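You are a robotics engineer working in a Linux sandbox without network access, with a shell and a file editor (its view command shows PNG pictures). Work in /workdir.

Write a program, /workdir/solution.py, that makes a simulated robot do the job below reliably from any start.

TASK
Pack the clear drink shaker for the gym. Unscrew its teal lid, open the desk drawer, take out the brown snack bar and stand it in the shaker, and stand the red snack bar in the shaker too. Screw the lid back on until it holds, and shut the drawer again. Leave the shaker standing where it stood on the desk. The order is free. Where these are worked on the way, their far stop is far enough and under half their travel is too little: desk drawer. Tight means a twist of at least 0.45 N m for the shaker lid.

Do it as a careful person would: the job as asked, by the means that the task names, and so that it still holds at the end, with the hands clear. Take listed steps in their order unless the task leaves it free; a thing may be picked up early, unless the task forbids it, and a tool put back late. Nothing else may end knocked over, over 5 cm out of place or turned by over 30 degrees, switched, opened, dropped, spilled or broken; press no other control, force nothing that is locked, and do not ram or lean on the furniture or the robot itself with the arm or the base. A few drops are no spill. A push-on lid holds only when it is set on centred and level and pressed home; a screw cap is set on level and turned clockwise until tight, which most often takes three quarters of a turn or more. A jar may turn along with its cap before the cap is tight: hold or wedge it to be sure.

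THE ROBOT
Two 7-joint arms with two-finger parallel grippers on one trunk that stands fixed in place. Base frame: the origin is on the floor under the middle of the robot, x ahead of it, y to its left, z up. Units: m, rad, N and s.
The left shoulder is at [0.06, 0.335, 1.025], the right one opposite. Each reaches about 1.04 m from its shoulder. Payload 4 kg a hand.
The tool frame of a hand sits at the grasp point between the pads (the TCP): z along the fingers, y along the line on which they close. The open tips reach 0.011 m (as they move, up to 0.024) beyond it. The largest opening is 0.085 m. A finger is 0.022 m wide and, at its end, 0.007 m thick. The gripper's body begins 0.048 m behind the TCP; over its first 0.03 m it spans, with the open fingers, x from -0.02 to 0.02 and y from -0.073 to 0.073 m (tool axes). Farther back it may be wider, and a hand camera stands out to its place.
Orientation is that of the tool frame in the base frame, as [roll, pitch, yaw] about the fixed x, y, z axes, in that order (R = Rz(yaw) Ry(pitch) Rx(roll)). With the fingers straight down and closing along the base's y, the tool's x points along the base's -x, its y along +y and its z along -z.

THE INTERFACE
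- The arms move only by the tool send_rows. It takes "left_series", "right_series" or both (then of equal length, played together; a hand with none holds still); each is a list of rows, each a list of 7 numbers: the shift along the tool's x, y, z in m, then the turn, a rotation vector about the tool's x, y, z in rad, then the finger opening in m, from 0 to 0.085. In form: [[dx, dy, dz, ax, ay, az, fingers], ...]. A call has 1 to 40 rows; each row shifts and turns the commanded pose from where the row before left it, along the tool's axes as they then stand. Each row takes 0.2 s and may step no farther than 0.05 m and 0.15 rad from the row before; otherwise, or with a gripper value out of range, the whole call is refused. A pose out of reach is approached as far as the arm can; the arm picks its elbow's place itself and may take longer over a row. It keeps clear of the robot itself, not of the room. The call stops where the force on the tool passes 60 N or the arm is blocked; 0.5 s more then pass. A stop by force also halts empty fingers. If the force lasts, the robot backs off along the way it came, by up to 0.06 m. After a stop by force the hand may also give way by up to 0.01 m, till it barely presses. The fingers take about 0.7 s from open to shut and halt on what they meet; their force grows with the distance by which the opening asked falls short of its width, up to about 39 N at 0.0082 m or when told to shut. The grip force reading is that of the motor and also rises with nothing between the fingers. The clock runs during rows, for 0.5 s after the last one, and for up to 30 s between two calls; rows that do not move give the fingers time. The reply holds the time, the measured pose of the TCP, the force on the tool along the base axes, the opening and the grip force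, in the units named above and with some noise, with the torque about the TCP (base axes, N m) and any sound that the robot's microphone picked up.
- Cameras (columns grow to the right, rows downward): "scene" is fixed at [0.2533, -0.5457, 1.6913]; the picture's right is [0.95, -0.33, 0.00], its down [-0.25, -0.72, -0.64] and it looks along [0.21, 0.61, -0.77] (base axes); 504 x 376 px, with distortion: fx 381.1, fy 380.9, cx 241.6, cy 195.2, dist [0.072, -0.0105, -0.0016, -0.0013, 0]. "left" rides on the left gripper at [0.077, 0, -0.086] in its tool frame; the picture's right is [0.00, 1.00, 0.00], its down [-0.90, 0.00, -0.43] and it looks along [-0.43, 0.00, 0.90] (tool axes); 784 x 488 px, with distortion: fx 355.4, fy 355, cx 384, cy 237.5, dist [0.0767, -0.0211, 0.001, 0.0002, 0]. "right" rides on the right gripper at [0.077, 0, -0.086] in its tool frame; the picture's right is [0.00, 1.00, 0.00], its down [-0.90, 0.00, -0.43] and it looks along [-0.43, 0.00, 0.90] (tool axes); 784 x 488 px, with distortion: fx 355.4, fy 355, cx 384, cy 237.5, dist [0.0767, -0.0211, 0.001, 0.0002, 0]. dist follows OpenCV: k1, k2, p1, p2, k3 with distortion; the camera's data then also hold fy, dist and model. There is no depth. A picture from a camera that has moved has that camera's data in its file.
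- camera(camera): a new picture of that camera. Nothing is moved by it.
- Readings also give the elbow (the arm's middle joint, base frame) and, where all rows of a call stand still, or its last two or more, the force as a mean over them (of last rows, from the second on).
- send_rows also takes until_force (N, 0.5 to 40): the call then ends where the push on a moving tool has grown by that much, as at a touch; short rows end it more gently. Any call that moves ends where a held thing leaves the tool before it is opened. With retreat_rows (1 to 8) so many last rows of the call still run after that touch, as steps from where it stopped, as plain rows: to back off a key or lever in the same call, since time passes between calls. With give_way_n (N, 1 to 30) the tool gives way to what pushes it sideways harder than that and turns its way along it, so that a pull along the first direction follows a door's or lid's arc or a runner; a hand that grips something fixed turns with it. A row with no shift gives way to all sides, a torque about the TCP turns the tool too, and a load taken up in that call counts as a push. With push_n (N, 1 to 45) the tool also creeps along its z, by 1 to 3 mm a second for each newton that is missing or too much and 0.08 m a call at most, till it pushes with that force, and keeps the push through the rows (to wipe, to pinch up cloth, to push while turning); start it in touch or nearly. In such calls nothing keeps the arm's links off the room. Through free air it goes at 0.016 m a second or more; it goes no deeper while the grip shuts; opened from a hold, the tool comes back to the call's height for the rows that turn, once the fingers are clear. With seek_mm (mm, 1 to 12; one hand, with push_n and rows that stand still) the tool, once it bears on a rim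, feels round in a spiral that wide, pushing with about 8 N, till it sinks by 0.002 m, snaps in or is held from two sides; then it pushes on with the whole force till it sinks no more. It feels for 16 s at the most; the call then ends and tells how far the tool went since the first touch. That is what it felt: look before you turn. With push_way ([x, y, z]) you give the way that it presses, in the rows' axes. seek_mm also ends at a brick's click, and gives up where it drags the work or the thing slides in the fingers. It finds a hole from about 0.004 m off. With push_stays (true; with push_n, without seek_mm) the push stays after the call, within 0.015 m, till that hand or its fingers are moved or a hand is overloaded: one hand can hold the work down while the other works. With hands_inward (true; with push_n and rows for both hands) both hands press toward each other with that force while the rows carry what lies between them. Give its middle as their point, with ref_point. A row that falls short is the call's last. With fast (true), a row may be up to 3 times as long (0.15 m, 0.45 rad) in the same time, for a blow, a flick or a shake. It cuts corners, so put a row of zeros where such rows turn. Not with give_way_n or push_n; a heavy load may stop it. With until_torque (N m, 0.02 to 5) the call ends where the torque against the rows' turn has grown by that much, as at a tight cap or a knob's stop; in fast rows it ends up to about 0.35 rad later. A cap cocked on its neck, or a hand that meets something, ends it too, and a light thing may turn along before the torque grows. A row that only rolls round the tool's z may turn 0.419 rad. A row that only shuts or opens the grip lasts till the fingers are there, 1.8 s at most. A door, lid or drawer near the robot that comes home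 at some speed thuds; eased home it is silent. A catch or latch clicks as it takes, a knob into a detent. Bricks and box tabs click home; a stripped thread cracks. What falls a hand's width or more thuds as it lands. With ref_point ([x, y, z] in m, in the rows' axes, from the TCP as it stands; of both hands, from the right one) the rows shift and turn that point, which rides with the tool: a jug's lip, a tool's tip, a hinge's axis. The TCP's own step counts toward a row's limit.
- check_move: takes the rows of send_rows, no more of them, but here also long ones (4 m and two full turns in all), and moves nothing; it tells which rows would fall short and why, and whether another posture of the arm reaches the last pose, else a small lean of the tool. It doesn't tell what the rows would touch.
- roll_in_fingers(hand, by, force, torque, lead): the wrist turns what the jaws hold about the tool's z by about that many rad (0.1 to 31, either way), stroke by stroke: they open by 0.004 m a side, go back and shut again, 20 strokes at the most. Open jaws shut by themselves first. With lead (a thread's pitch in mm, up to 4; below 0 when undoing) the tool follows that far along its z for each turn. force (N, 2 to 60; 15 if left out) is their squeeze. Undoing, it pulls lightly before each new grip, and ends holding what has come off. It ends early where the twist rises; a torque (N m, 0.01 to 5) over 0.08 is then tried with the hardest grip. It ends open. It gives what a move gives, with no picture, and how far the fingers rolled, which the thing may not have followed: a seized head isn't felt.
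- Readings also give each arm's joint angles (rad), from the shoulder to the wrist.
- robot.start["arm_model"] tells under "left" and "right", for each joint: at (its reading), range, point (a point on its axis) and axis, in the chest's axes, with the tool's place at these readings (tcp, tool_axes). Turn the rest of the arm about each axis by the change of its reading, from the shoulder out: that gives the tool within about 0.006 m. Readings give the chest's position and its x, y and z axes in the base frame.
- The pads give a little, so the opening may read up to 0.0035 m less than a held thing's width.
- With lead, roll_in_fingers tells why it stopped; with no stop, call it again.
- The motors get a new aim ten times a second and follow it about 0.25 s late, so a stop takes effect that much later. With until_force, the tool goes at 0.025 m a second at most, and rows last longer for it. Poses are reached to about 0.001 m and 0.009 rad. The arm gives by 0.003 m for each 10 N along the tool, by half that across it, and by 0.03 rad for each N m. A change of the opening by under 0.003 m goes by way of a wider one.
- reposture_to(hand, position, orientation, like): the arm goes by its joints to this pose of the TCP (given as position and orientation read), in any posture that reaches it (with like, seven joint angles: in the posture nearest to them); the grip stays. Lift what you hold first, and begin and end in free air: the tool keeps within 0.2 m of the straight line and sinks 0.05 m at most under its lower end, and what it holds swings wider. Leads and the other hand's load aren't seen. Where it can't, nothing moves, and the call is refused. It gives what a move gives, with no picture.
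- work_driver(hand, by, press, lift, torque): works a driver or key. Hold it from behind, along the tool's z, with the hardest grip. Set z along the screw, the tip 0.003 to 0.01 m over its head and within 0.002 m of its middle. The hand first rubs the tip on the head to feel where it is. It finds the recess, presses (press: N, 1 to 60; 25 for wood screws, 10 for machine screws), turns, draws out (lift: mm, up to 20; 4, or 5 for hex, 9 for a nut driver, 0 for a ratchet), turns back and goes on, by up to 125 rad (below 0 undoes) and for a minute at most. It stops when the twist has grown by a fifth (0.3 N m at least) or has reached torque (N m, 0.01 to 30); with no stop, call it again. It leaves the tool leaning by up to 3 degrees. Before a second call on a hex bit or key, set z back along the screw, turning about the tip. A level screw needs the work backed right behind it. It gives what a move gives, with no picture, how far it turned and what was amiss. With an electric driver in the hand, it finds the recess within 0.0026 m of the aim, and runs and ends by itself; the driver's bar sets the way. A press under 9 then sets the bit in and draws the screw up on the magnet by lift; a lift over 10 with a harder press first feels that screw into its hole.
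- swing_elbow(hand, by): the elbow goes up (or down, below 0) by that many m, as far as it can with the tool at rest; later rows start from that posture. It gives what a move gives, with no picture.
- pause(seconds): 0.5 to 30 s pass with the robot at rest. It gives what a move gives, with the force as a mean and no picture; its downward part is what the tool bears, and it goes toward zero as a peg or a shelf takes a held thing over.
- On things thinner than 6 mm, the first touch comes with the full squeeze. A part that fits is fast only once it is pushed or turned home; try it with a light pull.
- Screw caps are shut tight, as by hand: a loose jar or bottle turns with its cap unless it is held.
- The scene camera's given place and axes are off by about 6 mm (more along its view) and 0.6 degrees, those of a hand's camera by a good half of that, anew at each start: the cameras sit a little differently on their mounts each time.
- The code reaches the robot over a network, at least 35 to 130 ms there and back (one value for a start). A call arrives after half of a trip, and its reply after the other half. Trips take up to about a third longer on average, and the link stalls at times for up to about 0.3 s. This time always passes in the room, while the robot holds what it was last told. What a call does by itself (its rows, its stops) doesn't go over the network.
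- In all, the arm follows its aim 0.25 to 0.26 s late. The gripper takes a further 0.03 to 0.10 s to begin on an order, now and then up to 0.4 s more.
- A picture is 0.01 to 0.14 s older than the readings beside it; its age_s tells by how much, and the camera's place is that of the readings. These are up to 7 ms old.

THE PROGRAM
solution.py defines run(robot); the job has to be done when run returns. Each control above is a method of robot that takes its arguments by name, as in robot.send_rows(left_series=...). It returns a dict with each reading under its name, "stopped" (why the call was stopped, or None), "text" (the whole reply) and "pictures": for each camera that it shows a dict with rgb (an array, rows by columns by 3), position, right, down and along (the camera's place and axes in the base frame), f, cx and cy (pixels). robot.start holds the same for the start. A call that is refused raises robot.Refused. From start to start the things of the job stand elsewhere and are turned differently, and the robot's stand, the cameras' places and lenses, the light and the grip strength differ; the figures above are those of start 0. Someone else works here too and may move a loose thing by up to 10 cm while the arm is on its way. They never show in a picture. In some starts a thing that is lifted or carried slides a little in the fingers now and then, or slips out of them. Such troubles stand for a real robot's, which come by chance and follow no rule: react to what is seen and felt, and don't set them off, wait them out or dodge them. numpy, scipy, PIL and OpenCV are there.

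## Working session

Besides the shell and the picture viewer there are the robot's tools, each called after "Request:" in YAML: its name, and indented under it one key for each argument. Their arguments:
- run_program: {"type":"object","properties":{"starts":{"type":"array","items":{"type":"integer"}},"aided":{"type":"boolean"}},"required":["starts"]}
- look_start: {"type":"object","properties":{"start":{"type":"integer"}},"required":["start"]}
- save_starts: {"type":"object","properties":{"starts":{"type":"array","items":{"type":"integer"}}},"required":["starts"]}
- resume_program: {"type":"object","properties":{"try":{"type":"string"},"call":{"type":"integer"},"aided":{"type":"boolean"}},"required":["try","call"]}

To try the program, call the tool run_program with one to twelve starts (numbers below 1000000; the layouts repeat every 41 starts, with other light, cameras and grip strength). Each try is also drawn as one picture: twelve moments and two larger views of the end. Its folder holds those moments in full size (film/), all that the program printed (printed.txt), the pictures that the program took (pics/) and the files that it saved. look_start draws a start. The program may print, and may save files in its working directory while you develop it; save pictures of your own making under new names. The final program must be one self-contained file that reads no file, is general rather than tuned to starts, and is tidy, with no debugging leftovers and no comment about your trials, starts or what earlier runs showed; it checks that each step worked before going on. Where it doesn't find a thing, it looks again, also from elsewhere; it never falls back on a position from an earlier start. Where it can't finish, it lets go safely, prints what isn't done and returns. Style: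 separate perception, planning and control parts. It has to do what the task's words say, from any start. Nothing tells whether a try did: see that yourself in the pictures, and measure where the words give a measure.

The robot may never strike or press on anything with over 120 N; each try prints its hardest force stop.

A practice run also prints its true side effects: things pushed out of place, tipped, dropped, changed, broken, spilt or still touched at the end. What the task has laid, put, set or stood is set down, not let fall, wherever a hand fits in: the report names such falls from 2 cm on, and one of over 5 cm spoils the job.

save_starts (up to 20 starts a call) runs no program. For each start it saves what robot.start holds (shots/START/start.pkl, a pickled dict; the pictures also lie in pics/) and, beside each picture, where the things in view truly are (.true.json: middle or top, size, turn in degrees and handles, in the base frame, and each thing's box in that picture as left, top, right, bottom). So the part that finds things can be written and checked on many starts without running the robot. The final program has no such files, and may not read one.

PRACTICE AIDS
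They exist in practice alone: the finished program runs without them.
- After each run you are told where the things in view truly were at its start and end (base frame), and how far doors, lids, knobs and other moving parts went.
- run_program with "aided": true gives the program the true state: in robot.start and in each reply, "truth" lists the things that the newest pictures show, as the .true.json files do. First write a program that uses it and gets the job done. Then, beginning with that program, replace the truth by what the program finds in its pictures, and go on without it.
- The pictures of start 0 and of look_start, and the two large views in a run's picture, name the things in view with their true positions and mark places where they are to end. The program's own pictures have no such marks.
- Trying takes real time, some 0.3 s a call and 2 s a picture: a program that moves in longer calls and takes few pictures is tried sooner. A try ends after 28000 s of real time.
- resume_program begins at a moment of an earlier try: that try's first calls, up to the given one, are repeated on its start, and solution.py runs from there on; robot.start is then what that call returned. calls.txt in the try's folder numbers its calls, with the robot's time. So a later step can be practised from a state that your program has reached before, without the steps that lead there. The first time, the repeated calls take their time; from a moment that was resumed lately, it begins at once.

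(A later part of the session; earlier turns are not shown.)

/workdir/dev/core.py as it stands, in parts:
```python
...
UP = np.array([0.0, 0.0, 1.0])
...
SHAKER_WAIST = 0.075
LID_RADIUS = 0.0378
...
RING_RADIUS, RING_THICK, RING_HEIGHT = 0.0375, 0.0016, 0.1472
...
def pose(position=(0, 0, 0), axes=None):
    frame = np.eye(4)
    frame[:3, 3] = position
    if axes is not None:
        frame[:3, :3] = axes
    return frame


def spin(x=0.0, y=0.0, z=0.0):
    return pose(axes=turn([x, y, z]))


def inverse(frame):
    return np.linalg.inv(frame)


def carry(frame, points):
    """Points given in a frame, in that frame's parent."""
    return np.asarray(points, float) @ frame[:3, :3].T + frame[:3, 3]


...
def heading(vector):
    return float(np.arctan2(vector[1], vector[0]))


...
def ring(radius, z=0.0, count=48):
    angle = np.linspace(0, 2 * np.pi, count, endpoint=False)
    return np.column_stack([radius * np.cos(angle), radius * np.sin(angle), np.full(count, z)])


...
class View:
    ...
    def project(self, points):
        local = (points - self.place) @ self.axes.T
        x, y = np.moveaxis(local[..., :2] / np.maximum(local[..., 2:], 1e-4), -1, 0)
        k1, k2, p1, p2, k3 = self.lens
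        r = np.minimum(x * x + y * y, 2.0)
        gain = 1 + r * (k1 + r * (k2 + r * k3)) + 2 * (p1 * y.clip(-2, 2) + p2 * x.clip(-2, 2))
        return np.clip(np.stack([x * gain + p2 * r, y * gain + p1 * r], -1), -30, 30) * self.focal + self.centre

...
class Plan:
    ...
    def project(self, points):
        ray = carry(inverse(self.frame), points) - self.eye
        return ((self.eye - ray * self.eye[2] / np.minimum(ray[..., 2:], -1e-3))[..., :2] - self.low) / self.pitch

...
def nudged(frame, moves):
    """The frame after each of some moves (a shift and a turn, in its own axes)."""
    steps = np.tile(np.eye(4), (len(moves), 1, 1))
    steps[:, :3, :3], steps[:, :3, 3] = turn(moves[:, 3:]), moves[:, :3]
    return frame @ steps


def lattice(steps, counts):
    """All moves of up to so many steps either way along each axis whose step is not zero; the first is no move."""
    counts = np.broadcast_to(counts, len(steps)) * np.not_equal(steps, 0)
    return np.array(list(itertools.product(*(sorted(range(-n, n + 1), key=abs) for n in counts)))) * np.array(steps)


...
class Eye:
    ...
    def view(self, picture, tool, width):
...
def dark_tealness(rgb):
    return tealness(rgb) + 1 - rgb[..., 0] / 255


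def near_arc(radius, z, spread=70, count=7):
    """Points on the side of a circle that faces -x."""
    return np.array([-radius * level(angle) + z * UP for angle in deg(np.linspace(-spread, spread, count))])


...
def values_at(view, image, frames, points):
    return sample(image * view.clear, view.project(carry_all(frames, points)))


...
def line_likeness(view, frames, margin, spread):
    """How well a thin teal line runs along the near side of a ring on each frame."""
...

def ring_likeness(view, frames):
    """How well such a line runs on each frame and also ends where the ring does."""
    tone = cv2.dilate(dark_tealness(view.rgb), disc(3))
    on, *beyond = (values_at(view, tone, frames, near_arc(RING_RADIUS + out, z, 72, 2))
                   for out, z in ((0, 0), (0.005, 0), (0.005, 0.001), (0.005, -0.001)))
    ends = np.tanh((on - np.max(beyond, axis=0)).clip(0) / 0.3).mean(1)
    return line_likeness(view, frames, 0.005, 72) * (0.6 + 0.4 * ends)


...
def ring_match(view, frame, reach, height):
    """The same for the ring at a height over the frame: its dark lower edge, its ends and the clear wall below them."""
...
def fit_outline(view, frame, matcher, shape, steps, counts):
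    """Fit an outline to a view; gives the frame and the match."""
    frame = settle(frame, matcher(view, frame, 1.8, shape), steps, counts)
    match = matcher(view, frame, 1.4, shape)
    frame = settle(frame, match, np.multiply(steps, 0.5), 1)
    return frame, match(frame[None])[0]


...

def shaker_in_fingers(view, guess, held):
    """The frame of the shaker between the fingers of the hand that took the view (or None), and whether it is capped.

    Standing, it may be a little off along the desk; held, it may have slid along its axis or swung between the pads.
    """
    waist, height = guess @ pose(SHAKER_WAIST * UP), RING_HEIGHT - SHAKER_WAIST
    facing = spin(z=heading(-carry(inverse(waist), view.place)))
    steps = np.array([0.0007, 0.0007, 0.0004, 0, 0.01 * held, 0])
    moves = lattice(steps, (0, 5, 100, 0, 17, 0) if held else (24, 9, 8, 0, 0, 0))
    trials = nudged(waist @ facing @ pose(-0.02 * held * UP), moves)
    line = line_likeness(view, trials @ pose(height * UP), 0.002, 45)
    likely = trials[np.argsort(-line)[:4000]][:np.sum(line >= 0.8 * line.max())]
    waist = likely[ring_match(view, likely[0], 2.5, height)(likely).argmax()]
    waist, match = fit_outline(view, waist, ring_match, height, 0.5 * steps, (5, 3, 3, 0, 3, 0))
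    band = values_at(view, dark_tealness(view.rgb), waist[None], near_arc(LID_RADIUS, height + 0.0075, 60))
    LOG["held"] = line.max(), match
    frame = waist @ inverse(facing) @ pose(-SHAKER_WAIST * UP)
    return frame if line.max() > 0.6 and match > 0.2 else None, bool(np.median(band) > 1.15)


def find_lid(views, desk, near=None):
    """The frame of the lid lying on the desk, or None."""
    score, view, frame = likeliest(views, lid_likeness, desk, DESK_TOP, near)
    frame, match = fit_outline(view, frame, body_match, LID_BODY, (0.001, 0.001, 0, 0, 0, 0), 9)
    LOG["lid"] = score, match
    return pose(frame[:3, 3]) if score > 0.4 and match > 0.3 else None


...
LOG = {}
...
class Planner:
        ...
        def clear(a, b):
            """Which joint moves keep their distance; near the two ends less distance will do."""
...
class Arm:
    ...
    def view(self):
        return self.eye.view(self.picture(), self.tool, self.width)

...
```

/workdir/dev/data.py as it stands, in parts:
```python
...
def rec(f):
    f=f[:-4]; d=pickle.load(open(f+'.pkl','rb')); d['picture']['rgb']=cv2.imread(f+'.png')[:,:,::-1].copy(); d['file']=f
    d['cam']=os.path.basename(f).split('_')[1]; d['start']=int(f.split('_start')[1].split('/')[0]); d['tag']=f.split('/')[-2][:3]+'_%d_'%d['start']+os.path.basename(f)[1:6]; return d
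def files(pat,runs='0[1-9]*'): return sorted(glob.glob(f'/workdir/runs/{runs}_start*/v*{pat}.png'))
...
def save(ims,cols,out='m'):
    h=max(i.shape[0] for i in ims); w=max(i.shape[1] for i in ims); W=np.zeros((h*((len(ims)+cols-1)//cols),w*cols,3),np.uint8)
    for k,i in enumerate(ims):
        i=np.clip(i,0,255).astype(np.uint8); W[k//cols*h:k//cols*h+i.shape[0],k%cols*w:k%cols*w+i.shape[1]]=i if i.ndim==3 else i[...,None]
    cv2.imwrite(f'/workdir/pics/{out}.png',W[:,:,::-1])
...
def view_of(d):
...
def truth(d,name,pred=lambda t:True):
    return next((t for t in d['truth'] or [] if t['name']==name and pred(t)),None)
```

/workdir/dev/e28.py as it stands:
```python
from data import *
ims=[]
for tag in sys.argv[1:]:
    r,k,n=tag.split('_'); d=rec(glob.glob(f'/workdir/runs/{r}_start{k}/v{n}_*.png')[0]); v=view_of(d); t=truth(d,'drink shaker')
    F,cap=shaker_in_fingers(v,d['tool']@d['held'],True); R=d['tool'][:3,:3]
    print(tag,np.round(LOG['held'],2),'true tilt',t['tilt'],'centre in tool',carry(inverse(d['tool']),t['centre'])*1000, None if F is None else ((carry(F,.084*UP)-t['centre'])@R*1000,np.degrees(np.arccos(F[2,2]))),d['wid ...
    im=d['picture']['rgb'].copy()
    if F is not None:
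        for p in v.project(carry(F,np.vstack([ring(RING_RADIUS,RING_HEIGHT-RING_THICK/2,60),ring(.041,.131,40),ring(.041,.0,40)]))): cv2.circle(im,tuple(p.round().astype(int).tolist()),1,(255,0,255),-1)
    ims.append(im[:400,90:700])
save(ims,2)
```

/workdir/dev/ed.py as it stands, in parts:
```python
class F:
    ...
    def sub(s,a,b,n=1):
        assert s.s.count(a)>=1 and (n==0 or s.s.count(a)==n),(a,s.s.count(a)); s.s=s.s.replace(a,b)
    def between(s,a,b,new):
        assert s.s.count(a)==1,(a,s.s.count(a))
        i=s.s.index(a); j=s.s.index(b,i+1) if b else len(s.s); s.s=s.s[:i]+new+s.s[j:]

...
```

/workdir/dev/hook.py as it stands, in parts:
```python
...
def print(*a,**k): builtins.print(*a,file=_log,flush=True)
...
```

```bash
cd /workdir/dev && cat data.py; python e28.py 026_33_093 026_33_089 026_30_340 026_30_344 026_26_162 026_26_165; ls -la ../pics/m.png pics/m.png
```

```text
import sys,pickle,glob,json,time,os; sys.path.insert(0,'/workdir/dev')
from core import *
np.set_printoptions(precision=4, suppress=True, linewidth=200)
def rec(f):
    f=f[:-4]; d=pickle.load(open(f+'.pkl','rb')); d['picture']['rgb']=cv2.imread(f+'.png')[:,:,::-1].copy(); d['file']=f
    d['cam']=os.path.basename(f).split('_')[1]; d['start']=int(f.split('_start')[1].split('/')[0]); d['tag']=f.split('/')[-2][:3]+'_%d_'%d['start']+os.path.basename(f)[1:6]; return d
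def files(pat,runs='0[1-9]*'): return sorted(glob.glob(f'/workdir/runs/{runs}_start*/v*{pat}.png'))
def start_of(k): return pickle.load(open(f'/workdir/shots/{k}/start.pkl','rb'))
def tool_of(r,h): return pose(r[h+'_position'],Rotation.from_euler('xyz',r[h+'_orientation']).as_matrix())
def save(ims,cols,out='m'):
    h=max(i.shape[0] for i in ims); w=max(i.shape[1] for i in ims); W=np.zeros((h*((len(ims)+cols-1)//cols),w*cols,3),np.uint8)
    for k,i in enumerate(ims):
        i=np.clip(i,0,255).astype(np.uint8); W[k//cols*h:k//cols*h+i.shape[0],k%cols*w:k%cols*w+i.shape[1]]=i if i.ndim==3 else i[...,None]
    cv2.imwrite(f'/workdir/pics/{out}.png',W[:,:,::-1])
_eyes={}
def view_of(d):
    if d['cam']=='scene': return View(d['picture'])
    key=(d['start'],d['cam'])
    if key not in _eyes:
        cache=f'/workdir/dev/cache/{key[0]}_{key[1]}.pkl'; e=Eye()
        if os.path.exists(cache): e.correction,e.match=pickle.load(open(cache,'rb'))
        else:
            for f in sorted(glob.glob(os.path.dirname(d['file'])+f'/v*_{d["cam"]}_*.png'))[:3]:
                x=rec(f); e.view(x['picture'],x['tool'],x['width'])
            os.makedirs('/workdir/dev/cache',exist_ok=True); pickle.dump((e.correction,e.match),open(cache,'wb'))
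        e.calibrate=lambda *a:None; _eyes[key]=e
    return _eyes[key].view(d['picture'],d['tool'],d['width'])
def truth(d,name,pred=lambda t:True):
    return next((t for t in d['truth'] or [] if t['name']==name and pred(t)),None)
026_33_093 [0.86 0.29] true tilt 0 centre in tool [-39.9219   0.2945  -3.0535] (array([ 9.9973, -0.5308,  6.627 ]), np.float64(8.236964576803686)) 0.0798
026_33_089 [1.   0.77] true tilt 0 centre in tool [ 1.2714 -0.0913  1.2904] (array([ 0.8341, -0.6209,  0.2763]), np.float64(0.2646993506886874)) 0.0789
026_30_340 [1.   0.37] true tilt 0 centre in tool [-34.9802  -0.2453   6.7096] (array([-8.9161,  0.2399, -3.1758]), np.float64(7.2485597832494655)) 0.0794
026_30_344 [1.   0.36] true tilt 0 centre in tool [-35.1877  -0.061    6.5821] (array([-7.1026,  0.0901, -2.0524]), np.float64(5.67413035208683)) 0.0794
026_26_162 [0.96 0.28] true tilt 58 centre in tool [-35.0006   0.2321   6.1445] (array([-13.874 ,   0.2151,  -2.4928]), np.float64(57.966228551158906)) 0.0792
026_26_165 [0.99 0.35] true tilt 2 centre in tool [-35.1125  -0.1966   6.3825] (array([-6.9539,  0.2754, -2.6476]), np.float64(3.3458328677129607)) 0.0792
-rw-r--r-- 1 agent agent 1758767 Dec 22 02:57 ../pics/m.pngls: cannot access 'pics/m.png': No such file or directory
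```

View /workdir/pics/m.png

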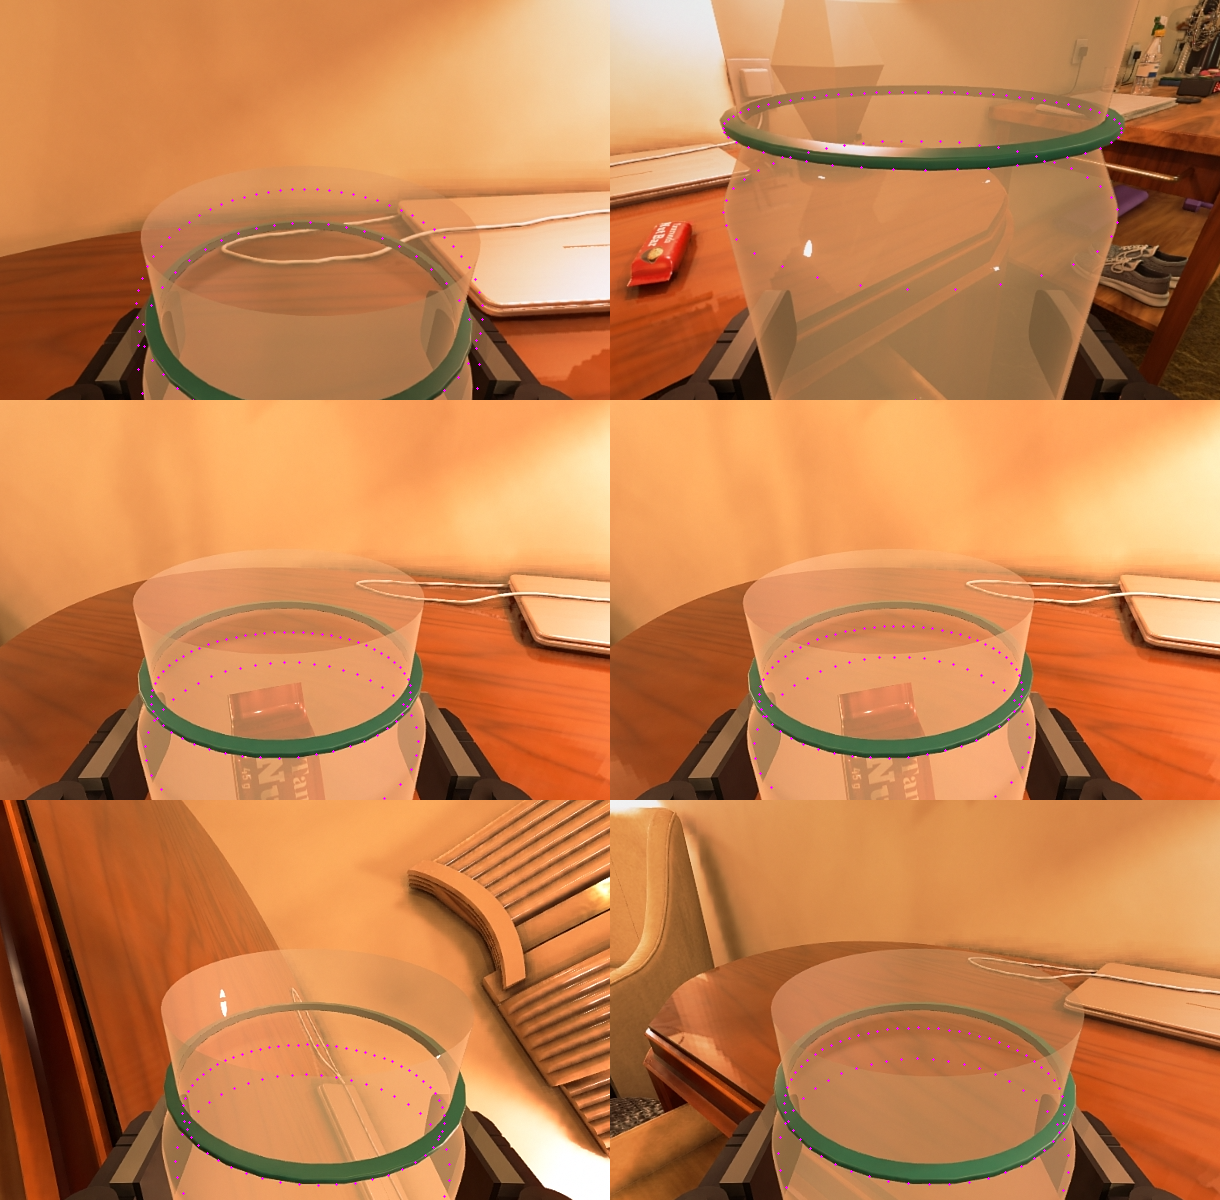

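```bash
cd /workdir/dev && cat tsh.py; cat ed.py; cat sm; ls ../runs | tr '\n' ' '
```

```text
from data import *
from wire import desk_of
mode=sys.argv[1]; runs=sys.argv[2] if len(sys.argv)>2 else '0[1-9]*'; R=[]; rng=np.random.default_rng(0); t0=time.time()
for f in files('take_lid-close_in' if mode=='lid' else 'take_shaker*',runs):
    d=rec(f)
    if d['cam']=='scene' or 'overview' in f or 'views' in f or d['start']==83 and int(d['tag'].split('_')[2])>300: continue
    t=truth(d,'shaker lid' if mode=='lid' else 'drink shaker')
    if not t: continue
    v=view_of(d); v.hide_balls(d['other']); F=pose([*t['centre'][:2],.78]); F=F@spin(z=heading(F[:3,3]-v.place)); dist=np.linalg.norm((v.place-F[:3,3])[:2]); D=desk_of(d['start']%41)
    near=shifted(F,[*rng.uniform(-.06,.06,2),0])
    if mode=='lid': G=find_lid([v],D,near); info=LOG['lid']
    elif mode=='hand':
        if dist>.11: continue
        G,c=shaker_in_fingers(v,F@pose([0,0,.075])@pose([rng.uniform(-.001,.001),0,rng.uniform(-.012,.012)])@spin(y=rng.uniform(-.07,.07))@pose([0,0,-.075]),True); info=LOG['held']
    else:
        if dist<.11: G,c=shaker_in_fingers(v,F@pose([rng.uniform(-.01,.01),rng.uniform(-.003,.003),0]),False); info=LOG['held']
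        else: G=find_shaker([v],D,d['capped'],near); info=LOG['shaker'][:2]
    E=np.full((4,4),np.nan) if G is None else inverse(F)@G
    e=[*(1000*carry(E,[0,0,.15*(mode=='hand')])-[0,0,150*(mode=='hand')]),np.degrees(E[0,2])]; R.append([dist,d['capped'],*info,*e])
    if not (np.abs(e)<(5 if dist>.2 else 3,2.5,2,2.5)).all() or mode=='hand' and c!=d['capped']: print(d['tag'],np.round(R[-1],2))
R=np.array(R); print('%.2f s each'%((time.time()-t0)/len(R)))
for lo,hi in((0,.11),(.11,.2),(.2,.5)):
    for c in (0,1):
        m=R[(R[:,0]>lo)&(R[:,0]<hi)&(R[:,1]==c)]
        if len(m): print(lo,c,len(m),'min',m[:,2:4].min(0).round(2),'max',m[:,2:4].max(0).round(2),'median',np.nanmedian(m[:,2:],0).round(2),'sd',np.nanstd(m[:,4:],0).round(2))
class F:
    def __init__(s,p): s.p='/workdir/'+p; s.s=open(s.p).read()
    def __enter__(s): return s
    def __exit__(s,e,*a):
        if e is None: open(s.p,'w').write(s.s)
    def sub(s,a,b,n=1):
        assert s.s.count(a)>=1 and (n==0 or s.s.count(a)==n),(a,s.s.count(a)); s.s=s.s.replace(a,b)
    def between(s,a,b,new):
        assert s.s.count(a)==1,(a,s.s.count(a))
        i=s.s.index(a); j=s.s.index(b,i+1) if b else len(s.s); s.s=s.s[:i]+new+s.s[j:]

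    def save(s): open(s.p,'w').write(s.s)
def files(): return [F('src/%s.py'%n) for n in ('a_head','b_see','c_plan','d_ctrl','e_job')]
#!/bin/bash
# summary of the logs of one run number
for d in /workdir/runs/$1_start*; do echo "## $(basename $d)"; grep -E "^(Trouble|Not done|All done|Traceback|[A-Za-z]*Error|  File|DRAWER)|SLID|!!|cpu|sound|Sound|MOVED|ERR" $d/log.txt | cut -c1-${2:-190}; done
002_start1 004_start0 005_start0 006_start0 007_start0 008_start0 009_start0 009_start1 009_start10 009_start13 009_start14 009_start20 009_start3 009_start9 010_start0 011_start0 012_start0 013_start0 014_start0 015_start0 016_start0 017_start0 017_start18 017_start20 017_start5 018_start1 018_start11 018_start12 018_start15 018_start16 018_start17 018_start2 018_start20 018_start4 018_start6 018_start7 018_start8 019_start1 020_start16 020_start17 020_start20 020_start7 021_start17 022_start42 022_start44 022_start50 022_start51 022_start53 022_start54 022_start55 022_start61 022_start62 022_start71 022_start78 022_start80 023_start45 023_start83 024_start21 024_start22 024_start23 024_start24 024_start25 024_start26 025_start26 026_start26 026_start27 026_start28 026_start29 026_start30 026_start31 026_start32 026_start33 027_start0 028_start33 029_start33 030_start30 031_start10 031_start20 032_start30 033_start10 033_start20 033_start30 033_start33 
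```

```bash
cd /workdir/dev && cat > th.py <<'E'
from data import *
R=[]; t0=time.time()
for f in files('watch_shaker',sys.argv[1] if len(sys.argv)>1 else '02[2-6]'):
    d=rec(f); t=truth(d,'drink shaker')
    if not t or d['thing']!='shaker': continue
    c=carry(inverse(d['tool']),t['centre'])*1000
    if len(sys.argv)>2 and abs(c[0]-5)<15 and len(R)%1==0 and hash(d['tag'])%5: continue
    v=view_of(d); F,cap=shaker_in_fingers(v,d['tool']@d['held'],True); T=d['tool'][:3,:3]
    e=np.full(4,np.nan) if F is None else [*((carry(F,.084*UP)-t['centre'])@T*1000),np.degrees(np.arccos(F[2,2]))-t['tilt']]
    R.append([c[0],cap,*LOG['held'][:2],*e])
    if not (np.abs(e)<(2,1.5,2.5,2.5)).all(): print(d['tag'],np.round(R[-1],2),t['tilt'])
R=np.array(R,float); print(len(R),'%.2f s each'%((time.time()-t0)/len(R)))
for lo,hi in((-99,-10),(-10,99)):
    for c in (0,1):
        m=R[(R[:,0]>lo)&(R[:,0]<hi)&(R[:,1]==c)]
        if len(m): print(lo,c,len(m),'min',m[:,2:4].min(0).round(2),'median',np.nanmedian(m[:,2:],0).round(2),'sd',np.nanstd(m[:,4:],0).round(2))
E
python - <<'E'
from data import *
d=rec(files('watch_shaker','026')[5]); print(truth(d,'drink shaker'))
E
python th.py
```

```text
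{'name': 'drink shaker', 'centre': [0.74, -0.139, 0.907], 'size': [0.082, 0.082, 0.168], 'yaw': -26.0, 'tilt': 1, 'foot_top_z': [0.822, 0.991]}
023_45_361_r [ 8.15  0.    1.    0.29 -3.86 -2.66  5.96  4.29] 0
023_45_405_r [2.51 0.   0.99 0.2   nan  nan  nan  nan] 1
023_45_412_r [3.06 0.   1.   0.2  1.24 0.89 5.29 1.54] 1
023_45_459_r [ 7.84  0.    1.    0.27 -3.36 -0.74  6.95  3.6 ] 0
023_45_467_r [ 7.83  0.    1.    0.28 -3.29 -2.19  7.32  3.89] 0
023_45_470_r [4.09 0.   0.99 0.16  nan  nan  nan  nan] 2
023_45_519_r [ 7.2   0.    1.    0.3  -4.47 -1.17  7.24  5.75] 0
023_45_527_r [ 7.47  0.    1.    0.28 -3.37 -2.19  5.79  4.78] 0
023_45_567_r [ 2.7   0.    0.99  0.32  5.   -0.58  3.25  5.35] 1
023_45_574_r [2.56 0.   0.99 0.2   nan  nan  nan  nan] 1
023_83_154_l [ 8.81  0.    1.    0.68 -0.16 -1.83  0.7  -0.1 ] 58
024_21_170_l [ 8.45  0.    1.    0.7   0.1  -1.63  0.17  0.31] 0
024_21_262_l [ 8.5   0.    1.    0.48 -1.13 -1.73 -0.86 -0.17] 58
024_21_322_l [ 8.88  0.    1.    0.74  0.24 -1.53 -0.21 -0.29] 1
024_23_061_l [-28.68   1.     0.66   0.27 -10.51   2.48   0.14   5.05] 1
024_23_070_l [-29.68   1.     0.65   0.27 -11.59   2.55   0.19   6.16] 1
024_23_073_l [-29.38   1.     0.82   0.28  -6.55   2.34   0.32   4.07] 1
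024_23_076_l [-23.1    1.     0.96   0.23 -14.05   0.56   4.47   6.6 ] 2
024_23_079_l [-23.4    1.     0.96   0.23 -13.56   0.91   3.62   7.57] 0
024_23_082_l [-22.93   1.     0.96   0.24 -13.8    1.58   2.13   7.49] 1
024_23_085_l [-6.41  1.    1.    0.53  2.25  1.02  2.82  2.66] 0
024_23_111_l [7.85 1.   1.   0.71 0.63 2.15 0.92 0.26] 0
024_23_133_l [7.76 0.   1.   0.72 0.67 1.98 0.5  0.23] 0
024_23_368_l [ 7.19  1.    1.    0.85  0.41  1.65 -0.1  -0.22] 1
024_23_394_l [-1.17  1.    0.93  0.48  2.22  1.82  2.8   2.44] 4
024_23_396_l [-1.05  1.    0.91  0.4   4.31  1.78  3.59  4.23] 4
024_24_064_l [ 7.93  1.    1.    0.84  0.38  1.85 -0.48  0.93] 0
024_24_088_l [ 7.94  0.    1.    0.8   0.65  1.72 -0.71  0.92] 0
024_24_174_l [ 8.18  0.    1.    0.75  0.29  1.79 -0.08  0.45] 0
024_24_318_l [ 7.78  1.    1.    0.68 -0.03  1.61 -0.55  0.72] 3
024_26_065_l [ 8.97  1.    1.    0.71 -0.89  1.96 -0.1   0.67] 0
024_26_089_l [ 8.9   0.    1.    0.67 -0.38  1.52 -0.16  0.6 ] 0
024_26_290_l [ 8.61  0.    1.    0.63  0.5   1.77 -0.13  0.22] 0
024_26_302_l [8.77 0.   1.   0.55 0.51 2.19 1.41 0.55] 4
024_26_312_l [7.9  0.   1.   0.64 0.22 2.06 0.48 0.  ] 4
026_26_064_l [ 8.37  1.    1.    0.72 -0.11  2.03  0.1   0.37] 0
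026_26_162_r [-35.     0.     0.96   0.28 -13.87   0.22  -2.49  -0.03] 58
026_26_165_r [-35.11   0.     0.99   0.35  -6.95   0.28  -2.65   1.35] 2
026_26_244_l [ 7.64  0.    1.    0.35 -0.62  1.86 -0.62 -0.12] 58
026_26_256_l [ 5.95  0.    1.    0.75 -0.55  1.54  0.51 -0.53] 1
026_26_349_l [ 7.68  0.    1.    0.67 -0.4   1.59  0.49  0.66] 0
026_26_394_l [ 7.61  0.    1.    0.64 -0.21  1.95  0.13  0.64] 0
026_26_439_l [7.94 0.   1.   0.71 0.09 1.58 0.78 0.24] 0
026_26_443_l [ 8.17  0.    1.    0.75  0.49  1.7  -0.17 -0.53] 1
026_26_448_l [ 8.04  0.    1.    0.74  0.14  2.04  0.49 -0.  ] 1
026_26_462_l [7.92 1.   1.   0.73 0.22 1.52 0.77 0.6 ] 1
026_26_470_l [ 8.13  0.    1.    0.75 -0.37  1.84 -0.23  0.54] 1
026_26_481_l [ 8.33  0.    1.    0.73 -0.92  1.64 -0.27 -0.45] 1
026_26_577_l [6.92 0.   1.   0.73 0.37 1.77 0.21 0.34] 0
026_26_583_l [ 7.08  1.    1.    0.74 -0.63  2.05  0.6  -0.15] 1
026_28_094_l [2.27 0.   1.   0.76 2.12 0.4  2.   1.09] 1
026_30_058_l [ 8.12  1.    1.    0.8   0.04  2.05 -0.08  0.34] 0
026_30_082_l [7.79 0.   1.   0.78 0.51 1.55 0.99 0.09] 1
026_30_155_l [ 8.15  0.    1.    0.65  0.8   1.84  0.83 -0.1 ] 58
026_30_340_r [-34.98   0.     1.     0.37  -8.92   0.24  -3.18   7.25] 0
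026_30_344_r [-35.19   0.     1.     0.36  -7.1    0.09  -2.05   5.67] 0
026_33_093_l [-39.92   0.     0.86   0.29  10.    -0.53   6.63   8.24] 0
026_33_095_l [-40.02   0.     0.82   0.3    5.94  -0.32   6.1    6.  ] 0
026_33_097_l [-40.03   0.     0.85   0.29   8.41  -0.81   6.89   7.45] 0
201 1.67 s each
-99 0 9 min [0.82 0.28] median [ 0.99  0.35  0.02 -0.06 -1.09  5.67] sd [7.92 0.36 4.07 3.3 ]
-99 1 6 min [0.65 0.23] median [  0.89   0.25 -12.57   1.96   1.22   6.38] sd [2.63 0.78 1.74 1.26]
-10 0 134 min [0.99 0.16] median [ 1.    0.72  0.29 -0.17  0.15  0.23] sd [1.05 1.08 1.44 1.04]
-10 1 52 min [0.91 0.4 ] median [ 1.    0.78  0.3   0.12 -0.06  0.31] sd [0.85 1.03 0.86 0.78]
```

```bash
cd /workdir && grep -h -A3 HOVER runs/02[46]_start*/log.txt | grep -v '^--' | cut -c1-150 | grep -E 'HOVER|seat' | head -70
```

```text
   HOVER lid-shaker (-1.0 0.0 108.0) tilt 0 4 lid err (0.3 0.4)
442 r put_lid_on/seat_lid (738.9 -144.4 996.0) F [0.6 1.1 0.9] Mz 0.02 w 74.3 row 17 (right): F
443   see shaker_in_fingers seat_lid/watch_shaker (-1.6 0.2 0.1) [1.   0.75] False
444    held l shaker (0.1 0.0 0.3) tilt 1 put_lid_on/seat_lid F [-0.8  0.6 -1.4] [0.4 0.5 0.4]
   HOVER lid-shaker (0.0 -1.0 108.0) tilt 1 4 lid err (-0.2 0.8)
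447 r put_lid_on/seat_lid (739.3 -144.3 993.1) F [ 0.4 -0.2  0.6] Mz -0.01 w 74.3 row 18 (right): F
448   see shaker_in_fingers seat_lid/watch_shaker (-1.6 -0.6 -0.1) [1.   0.75] False
449    held l shaker (1.0 -0.2 0.4) tilt 1 put_lid_on/seat_lid F [ 0.5  0.7 -2.4] [ 0.4 -0.3 -0.8]
   HOVER lid-shaker (1.0 -3.0 109.0) tilt 1 4 lid err (-0.6 0.4)
452 r put_lid_on/seat_lid (738.8 -145.4 1005.0) F [-0.1  0.8  1.7] Mz 0.03 w 74.3 row 12 (right): F
453 r put_lid_on/seat_lid (738.9 -145.8 1003.7) F [-0.9  0.5  2.2] Mz -0.03 w 74.3 
454 r put_lid_on/seat_lid (738.8 -142.2 989.3) F [0.8 0.3 1.5] Mz -0.02 w 74.3 row 4 (right): it sank and bears again, or is held from two sides; the
   HOVER lid-shaker (5.0 1.0 108.0) tilt 1 5 lid err (-0.0 0.4)
459 r put_lid_on/seat_lid (741.5 -141.5 997.2) F [0.3 0.4 1. ] Mz 0.04 w 74.3 row 12 (right): F
460 r put_lid_on/seat_lid (741.3 -142.2 996.3) F [0.1 0.7 2.5] Mz 0.11 w 74.3 
461 r put_lid_on/seat_lid (738.7 -140.2 984.3) F [ 0.  -1.4  1.3] Mz -0.03 w 74.3 row 4 (right): it sank and bears again, or is held from two sides; t
   HOVER lid-shaker (-3.0 -4.0 107.0) tilt 0 0 lid err (2.0 2.6)
580 r put_lid_on/seat_lid (740.5 -144.4 1011.8) F [-0.1  0.   0.8] Mz 0.03 w 74.7 row 11 (right): F
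581 r put_lid_on/seat_lid (740.6 -145.8 1010.5) F [-0.1 -0.6  2.3] Mz 0.01 w 74.7 
582 r put_lid_on/seat_lid (741.4 -141.0 996.3) F [-0.3 -0.1  1.7] Mz -0.01 w 74.7 row 4 (right): it sank and bears again, or is held from two sides; t
   HOVER lid-shaker (0.0 1.0 106.0) tilt 0 0 lid err (0.0 -0.6)
347 l put_lid_on/seat_lid (737.4 278.3 1000.1) F [-0.4 -0.9  1.3] Mz -0.02 w 75.4 row 17 (left): F
348   see shaker_in_fingers seat_lid/watch_shaker (0.7 -0.6 0.1) [1.   0.68] True
   HOVER lid-shaker (-1.0 7.0 106.0) tilt 3 3 lid err (0.7 -1.3)
316 r put_lid_on/seat_lid (578.5 -137.9 991.9) F [-1.1 -0.3 -0.2] Mz 0.02 w 75.1 row 17 (right): F
317   see shaker_in_fingers seat_lid/watch_shaker (0.4 0.2 1.1) [1.   0.73] False
318    held l shaker (-0.6 0.1 0.2) tilt 3 put_lid_on/seat_lid F [-0.7  1.1 -1.5] [-0.1  0.2 -0.3]
   HOVER lid-shaker (-4.0 7.0 107.0) tilt 3 3 lid err (0.0 -0.9)
321 r put_lid_on/seat_lid (578.7 -137.5 989.9) F [-1.4 -1.   1.3] Mz 0.01 w 75.1 row 17 (right): F
322   see shaker_in_fingers seat_lid/watch_shaker (0.8 -0.4 1.3) [1.   0.71] False
323    held l shaker (-1.2 0.2 -0.7) tilt 3 put_lid_on/seat_lid F [-0.4  0.4 -1.5] [-0.3  0.8 -0.6]
   HOVER lid-shaker (-2.0 2.0 108.0) tilt 3 2 lid err (0.3 -0.5)
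326 r put_lid_on/seat_lid (579.3 -137.9 1001.0) F [0.4 1.  1. ] Mz 0.01 w 75.1 row 11 (right): F
327 r put_lid_on/seat_lid (579.9 -138.3 999.6) F [-0.5  0.6  3.3] Mz -0.01 w 75.1 
328 r put_lid_on/seat_lid (579.0 -135.6 986.4) F [ 0.  -0.9  1.6] Mz -0.00 w 75.1 row 4 (right): it sank and bears again, or is held from two sides; t
   HOVER lid-shaker (-2.0 10.0 107.0) tilt 3 4 lid err (0.7 -1.4)
333 r put_lid_on/seat_lid (578.9 -130.7 996.4) F [-0.9  0.   2.3] Mz 0.02 w 75.1 row 10 (right): F
334 r put_lid_on/seat_lid (579.0 -130.7 995.8) F [-0.7  0.   2.9] Mz -0.02 w 75.1 
335 r put_lid_on/seat_lid (578.0 -133.1 994.0) F [-1.4  0.5  4.8] Mz 0.03 w 75.1 
   HOVER lid-shaker (-1.0 1.0 107.0) tilt 0 0 lid err (0.7 -1.1)
390 r put_lid_on/seat_lid (579.4 -140.0 1011.0) F [0.1 0.  0.7] Mz 0.02 w 74.3 row 11 (right): F
391 r put_lid_on/seat_lid (579.4 -139.7 1009.4) F [-0.2 -0.3  2.7] Mz -0.01 w 74.3 
392 r put_lid_on/seat_lid (580.2 -143.0 995.9) F [-0.7  0.1  0.5] Mz -0.01 w 74.3 row 4 (right): it sank and bears again, or is held from two sides; t
   HOVER lid-shaker (0.0 -2.0 106.0) tilt 0 0 lid err (0.1 1.9)
304 r put_lid_on/seat_lid (579.1 -140.3 996.5) F [-0.2  0.9  0.3] Mz 0.04 w 74.5 row 17 (right): F
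305   see shaker_in_fingers seat_lid/watch_shaker (0.8 0.4 0.7) [1.   0.83] False
306    held l shaker (0.4 -0.1 -0.1) tilt 1 put_lid_on/seat_lid F [-0.2  0.  -1.9] [-0.2 -0.5  0.1]
   HOVER lid-shaker (0.0 -3.0 106.0) tilt 1 1 lid err (-0.7 1.7)
309 r put_lid_on/seat_lid (579.2 -142.2 995.7) F [-1.4  2.  -1.5] Mz 0.01 w 74.5 row 17 (right): F
310   see shaker_in_fingers seat_lid/watch_shaker (0.5 1.0 -0.4) [1.   0.82] False
311    held l shaker (-0.2 0.4 0.4) tilt 1 put_lid_on/seat_lid F [ 0.7  0.3 -2.7] [ 0.3 -0.7  0.7]
   HOVER lid-shaker (2.0 -2.0 107.0) tilt 1 2 lid err (-0.7 1.1)
314 r put_lid_on/seat_lid (580.2 -143.2 995.1) F [-0.2  0.8  0. ] Mz -0.08 w 74.5 row 15 (right): F
315   see shaker_in_fingers seat_lid/watch_shaker (0.7 0.7 0.4) [1.   0.83] False
316    held l shaker (-0.3 0.4 0.2) tilt 2 put_lid_on/seat_lid F [ 0.1 -0.5 -2.3] [ 0.  -0.3 -0.4]
   HOVER lid-shaker (2.0 -4.0 107.0) tilt 2 2 lid err (-0.8 1.2)
319 r put_lid_on/seat_lid (580.9 -143.2 993.7) F [-0.3  0.5  0.2] Mz -0.01 w 74.5 row 16 (right): F
320   see shaker_in_fingers seat_lid/watch_shaker (0.4 0.4 -0.3) [1.   0.82] True
   HOVER lid-shaker (1.0 0.0 106.0) tilt 0 2 lid err (-0.4 0.8)
270 l put_lid_on/seat_lid (582.0 281.0 1006.7) F [ 0.2 -1.1  0.4] Mz -0.02 w 74.0 row 10 (left): F
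271 l put_lid_on/seat_lid (582.1 281.1 1005.4) F [-0.6  0.7  2.3] Mz -0.03 w 74.0 
272 l put_lid_on/seat_lid (580.0 279.7 991.9) F [-0.2  0.7  1.6] Mz 0.01 w 74.0 row 4 (left): it sank and bears again, or is held from two sides; the 
   HOVER lid-shaker (-3.0 1.0 105.0) tilt 0 0 lid err (-0.3 0.0)
277 l put_lid_on/seat_lid (578.2 280.8 1002.5) F [-0.4 -0.4  1.4] Mz -0.02 w 74.0 row 10 (left): F
278 l put_lid_on/seat_lid (577.8 281.2 1001.4) F [-0.2 -0.6  2.4] Mz -0.01 w 74.0 
279 l put_lid_on/seat_lid (581.6 281.3 987.0) F [ 0.2 -0.2  2.2] Mz 0.06 w 74.0 row 4 (left): it sank and bears again, or is held from two sides; the 
   HOVER lid-shaker (2.0 1.0 106.0) tilt 1 2 lid err (-0.5 -0.1)
284 l put_lid_on/seat_lid (582.4 279.8 996.9) F [-0.2 -0.1  0.5] Mz 0.02 w 74.0 row 10 (left): F
285 l put_lid_on/seat_lid (582.4 279.7 995.4) F [ 0.5 -0.2  2.9] Mz 0.03 w 74.0 
286 l put_lid_on/seat_lid (581.9 281.4 981.0) F [-0.9  0.5  3.3] Mz 0.04 w 74.0 row 4 (left): it sank and bears again, or is held from two sides; the 
```

```bash
cd /workdir/dev && python - <<'E'
from data import *
ims=[]
for f in files('seat_lid-watch_shaker','026')+files('seat_lid-watch_shaker','024'):
    d=rec(f); t=truth(d,'drink shaker'); l=truth(d,'shaker lid')
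    if not t or not l: print(d['tag'],'no truth'); continue
    dz=1000*(l['centre'][2]-t['centre'][2])-77
    im=np.ascontiguousarray(d['picture']['rgb'][:200,100:680]); cv2.putText(im,'%s dz %.0f t %d %d'%(d['tag'],dz,t['tilt'],l['tilt']),(5,190),0,0.9,(255,255,0),2); ims.append(cv2.resize(im,None,fx=.55,fy=.55))
print(len(ims)); save(ims,4)
E
```

```text
23
```

View /workdir/pics/m.png

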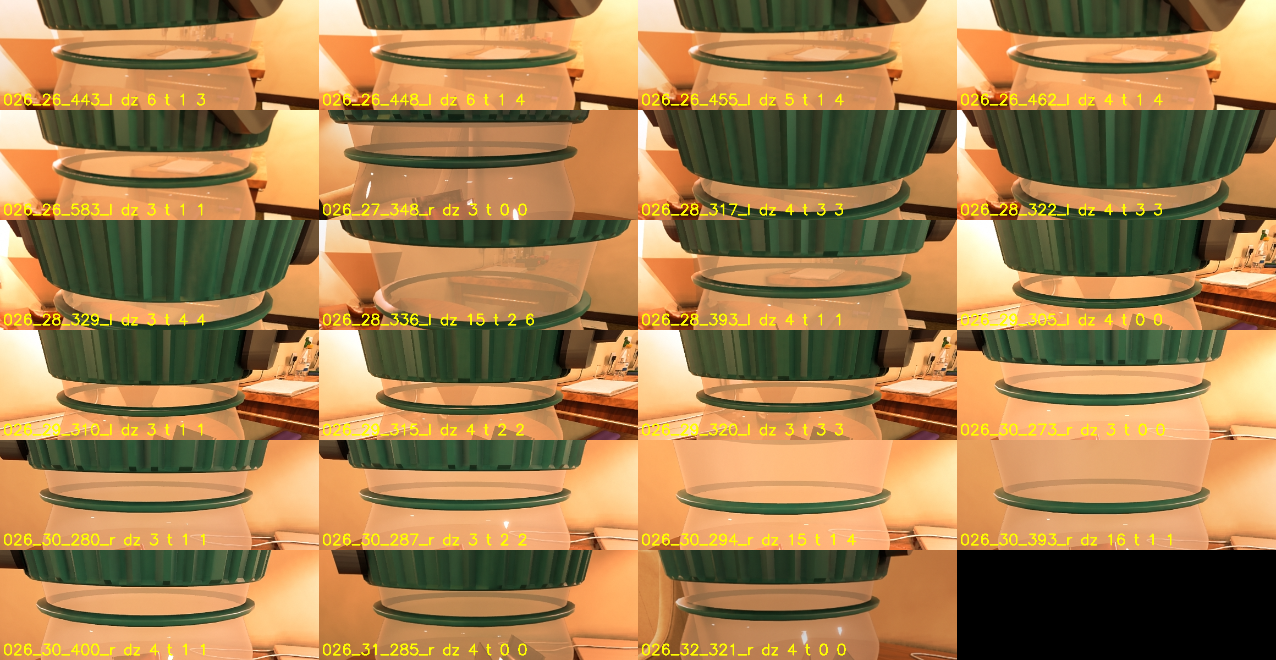

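```bash
cd /workdir/dev && cp -r ../src ../src_bak4 && python - <<'E'
from ed import *
a,b,c,d,e=files()
b.sub('''def ring_likeness(view, frames):''','''def far_line_likeness(view, frames):
    """How well the ring's far side shows through the clear neck."""
    on, above, below = (values_at(view, dark_tealness(view.rgb), frames, -near_arc(0.0355, -z, 55, 11))
                        for z in (0, 0.003, -0.003))
    return np.tanh((on - np.maximum(above, below)).clip(0) / 0.15).mean(1)


def ring_likeness(view, frames):''')
b.between('def shaker_in_fingers','def find_lid','''def shaker_in_fingers(view, guess, held):
    """The frame of the shaker between the fingers of the hand that took the view (or None), and whether it is capped.

    Standing, it may be a little off along the desk; held, it may have slid along its axis or swung between the pads.
    """
    def both_sides(view, frame, reach, height):
        near = ring_match(view, frame, reach, height)
        return lambda frames: near(frames) * (1 + far_line_likeness(view, frames @ pose(height * UP)))

    waist, height = guess @ pose(SHAKER_WAIST * UP), RING_HEIGHT - SHAKER_WAIST
    facing = spin(z=heading(-carry(inverse(waist), view.place)))
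    steps = np.array([0.0007, 0.0007, 0.0004, 0, 0.01 * held, 0])
    moves = lattice(steps, (0, 5, 100, 0, 17, 0) if held else (24, 9, 8, 0, 0, 0))
    trials = nudged(waist @ facing @ pose(-0.02 * held * UP), moves)
    line = line_likeness(view, trials @ pose(height * UP), 0.002, 45)
    likely = trials[np.argsort(-line)[:4000]][:np.sum(line >= 0.8 * line.max())]
    waist = likely[both_sides(view, likely[0], 2.5, height)(likely).argmax()]
    waist, match = fit_outline(view, waist, both_sides, height, 0.5 * steps, (5, 3, 3, 0, 3, 0))
    bands = [values_at(view, dark_tealness(view.rgb), waist[None], near_arc(LID_RADIUS, height + rise, 60))
             for rise in (0.0075, 0.01, 0.0125)]
    LOG["held"] = line.max(), match
    frame = waist @ inverse(facing) @ pose(-SHAKER_WAIST * UP)
    return frame if line.max() > 0.6 and match > 0.2 else None, bool(np.median(bands, axis=2).max() > 1.15)


''')
b.save()
E
cd .. && ./build && cd dev && sed -i 's/(2,1.5,2.5,2.5)/(2,2.6,2.5,2.5)/; s/    if not (np.abs(e)</    l=truth(d,"shaker lid"); on=bool(l) and np.linalg.norm(np.subtract(l["centre"],t["centre"]))<.086\n    if on!=cap: print(d["tag"],"CAP",on,cap)\n    if not (np.abs(e)</' th.py && python th.py
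```

```text
023_45_405_r [2.51 0.   0.99 0.31 0.68 1.28 5.56 0.69] 1
023_45_412_r [3.06 0.   1.   0.36 0.56 1.02 4.92 0.79] 1
023_45_459_r [ 7.84  0.    1.    0.27 -3.36 -0.74  6.95  3.6 ] 0
023_45_467_r [ 7.83  0.    1.    0.38 -0.05 -1.6   4.94  0.12] 0
023_45_470_r [4.09 0.   0.99 0.2   nan  nan  nan  nan] 2
023_45_519_r [ 7.2   0.    1.    0.42 -0.11 -1.28  4.26  0.4 ] 0
023_45_527_r [ 7.47  0.    1.    0.5   0.17 -1.55  3.58  0.45] 0
023_45_567_r [ 2.7   0.    0.99  0.33 -0.27  0.6   4.13  0.92] 1
023_45_574_r [2.56 0.   0.99 0.3  0.06 0.31 4.67 0.71] 1
023_83_1647_ CAP True False
024_23_061_l [-28.68   1.     0.66   0.28 -11.01   2.44  -0.16   5.51] 1
024_23_070_l [-29.68   1.     0.65   0.27 -11.25   2.54   0.7    5.66] 1
024_23_073_l [-29.38   1.     0.82   0.3   -6.98   2.1    1.13   3.78] 1
024_23_076_l [-23.1    1.     0.96   0.23 -14.34   0.49   3.87   7.13] 2
024_23_079_l [-23.4    1.     0.96   0.23 -13.36   0.86   3.69   7.39] 0
024_23_082_l [-22.93   1.     0.96   0.23 -12.87   1.61   3.04   6.31] 1
024_23_085_l [-6.41  1.    1.    0.53  2.25  1.02  2.82  2.66] 0
024_23_394_l [-1.17  1.    0.93  0.5   2.24  1.82  2.79  2.44] 4
024_23_396_l [-1.05  1.    0.91  0.4   4.31  1.78  3.59  4.23] 4
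024_26_312_l CAP True False
026_26_165_r [-35.11   0.     0.99   0.37  -6.58   0.41  -2.59   1.17] 2
026_26_448_l CAP True False
026_30_340_r [-34.98   0.     1.     0.4   -8.49   0.13  -2.75   6.71] 0
026_30_344_r [-35.19   0.     1.     0.42  -7.19  -0.15  -2.7    6.1 ] 0
026_33_093_l [-39.92   0.     0.86   0.3   10.14  -0.53   6.72   8.34] 0
026_33_095_l [-40.02   0.     0.82   0.37   6.07  -0.29   4.82   5.22] 0
026_33_097_l [-40.03   0.     0.85   0.32   8.3   -0.98   5.02   6.13] 0
201 1.87 s each
-99 0 9 min [0.82 0.3 ] median [ 0.99  0.4   0.32 -0.15 -0.53  5.22] sd [6.46 0.4  3.5  3.19]
-99 1 6 min [0.65 0.23] median [  0.89   0.25 -12.06   1.86   2.08   5.98] sd [2.38 0.77 1.56 1.2 ]
-10 0 122 min [0.99 0.2 ] median [ 1.    1.26  0.3  -0.17  0.21  0.22] sd [0.63 1.05 1.29 0.48]
-10 1 64 min [0.91 0.4 ] median [ 1.    0.94 -0.08  0.11 -0.15  0.58] sd [0.92 1.05 0.93 0.86]
```

```bash
cd /workdir/dev && cat > e29.py <<'E'
from data import *
ims=[]
for tag in sys.argv[1:]:
    r,k,n=tag.split('_'); d=rec(glob.glob(f'/workdir/runs/{r}_start{k}/v{n}_*.png')[0]); v=view_of(d); t=truth(d,'drink shaker')
    F=pose(np.array(t['centre'])-.084*UP); F=F@spin(z=heading(F[:3,3]-v.place)); W=F@pose(.075*UP); h=RING_HEIGHT-.075
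    print(tag,'line %.2f far %.2f ring %.2f'%(line_likeness(v,(W@pose(h*UP))[None],.002,45)[0],far_line_likeness(v,(W@pose(h*UP))[None])[0],ring_match(v,W,2.5,h)(W[None])[0]))
    im=(d['picture']['rgb']*(.6+.4*v.clear[...,None])).astype(np.uint8)
    for p in v.project(carry(F,np.vstack([ring(RING_RADIUS,RING_HEIGHT-RING_THICK/2,60),-near_arc(.0355,-RING_HEIGHT,55,11),ring(.0348,.168,40),ring(LID_RADIUS,.151,30)[:0]]))): cv2.circle(im,tuple(p.round().astype(int).tolist()),1,(255,0,255),-1)
    ims.append(im[60:,130:650])
save(ims,2)
E
python e29.py 026_30_340 026_33_093 024_23_061 023_45_459
```

```text
026_30_340 line 0.11 far 0.99 ring 0.31
026_33_093 line 0.00 far 0.87 ring 0.12
024_23_061 line 0.10 far 0.01 ring 0.15
023_45_459 line 0.95 far 0.60 ring 0.17
```

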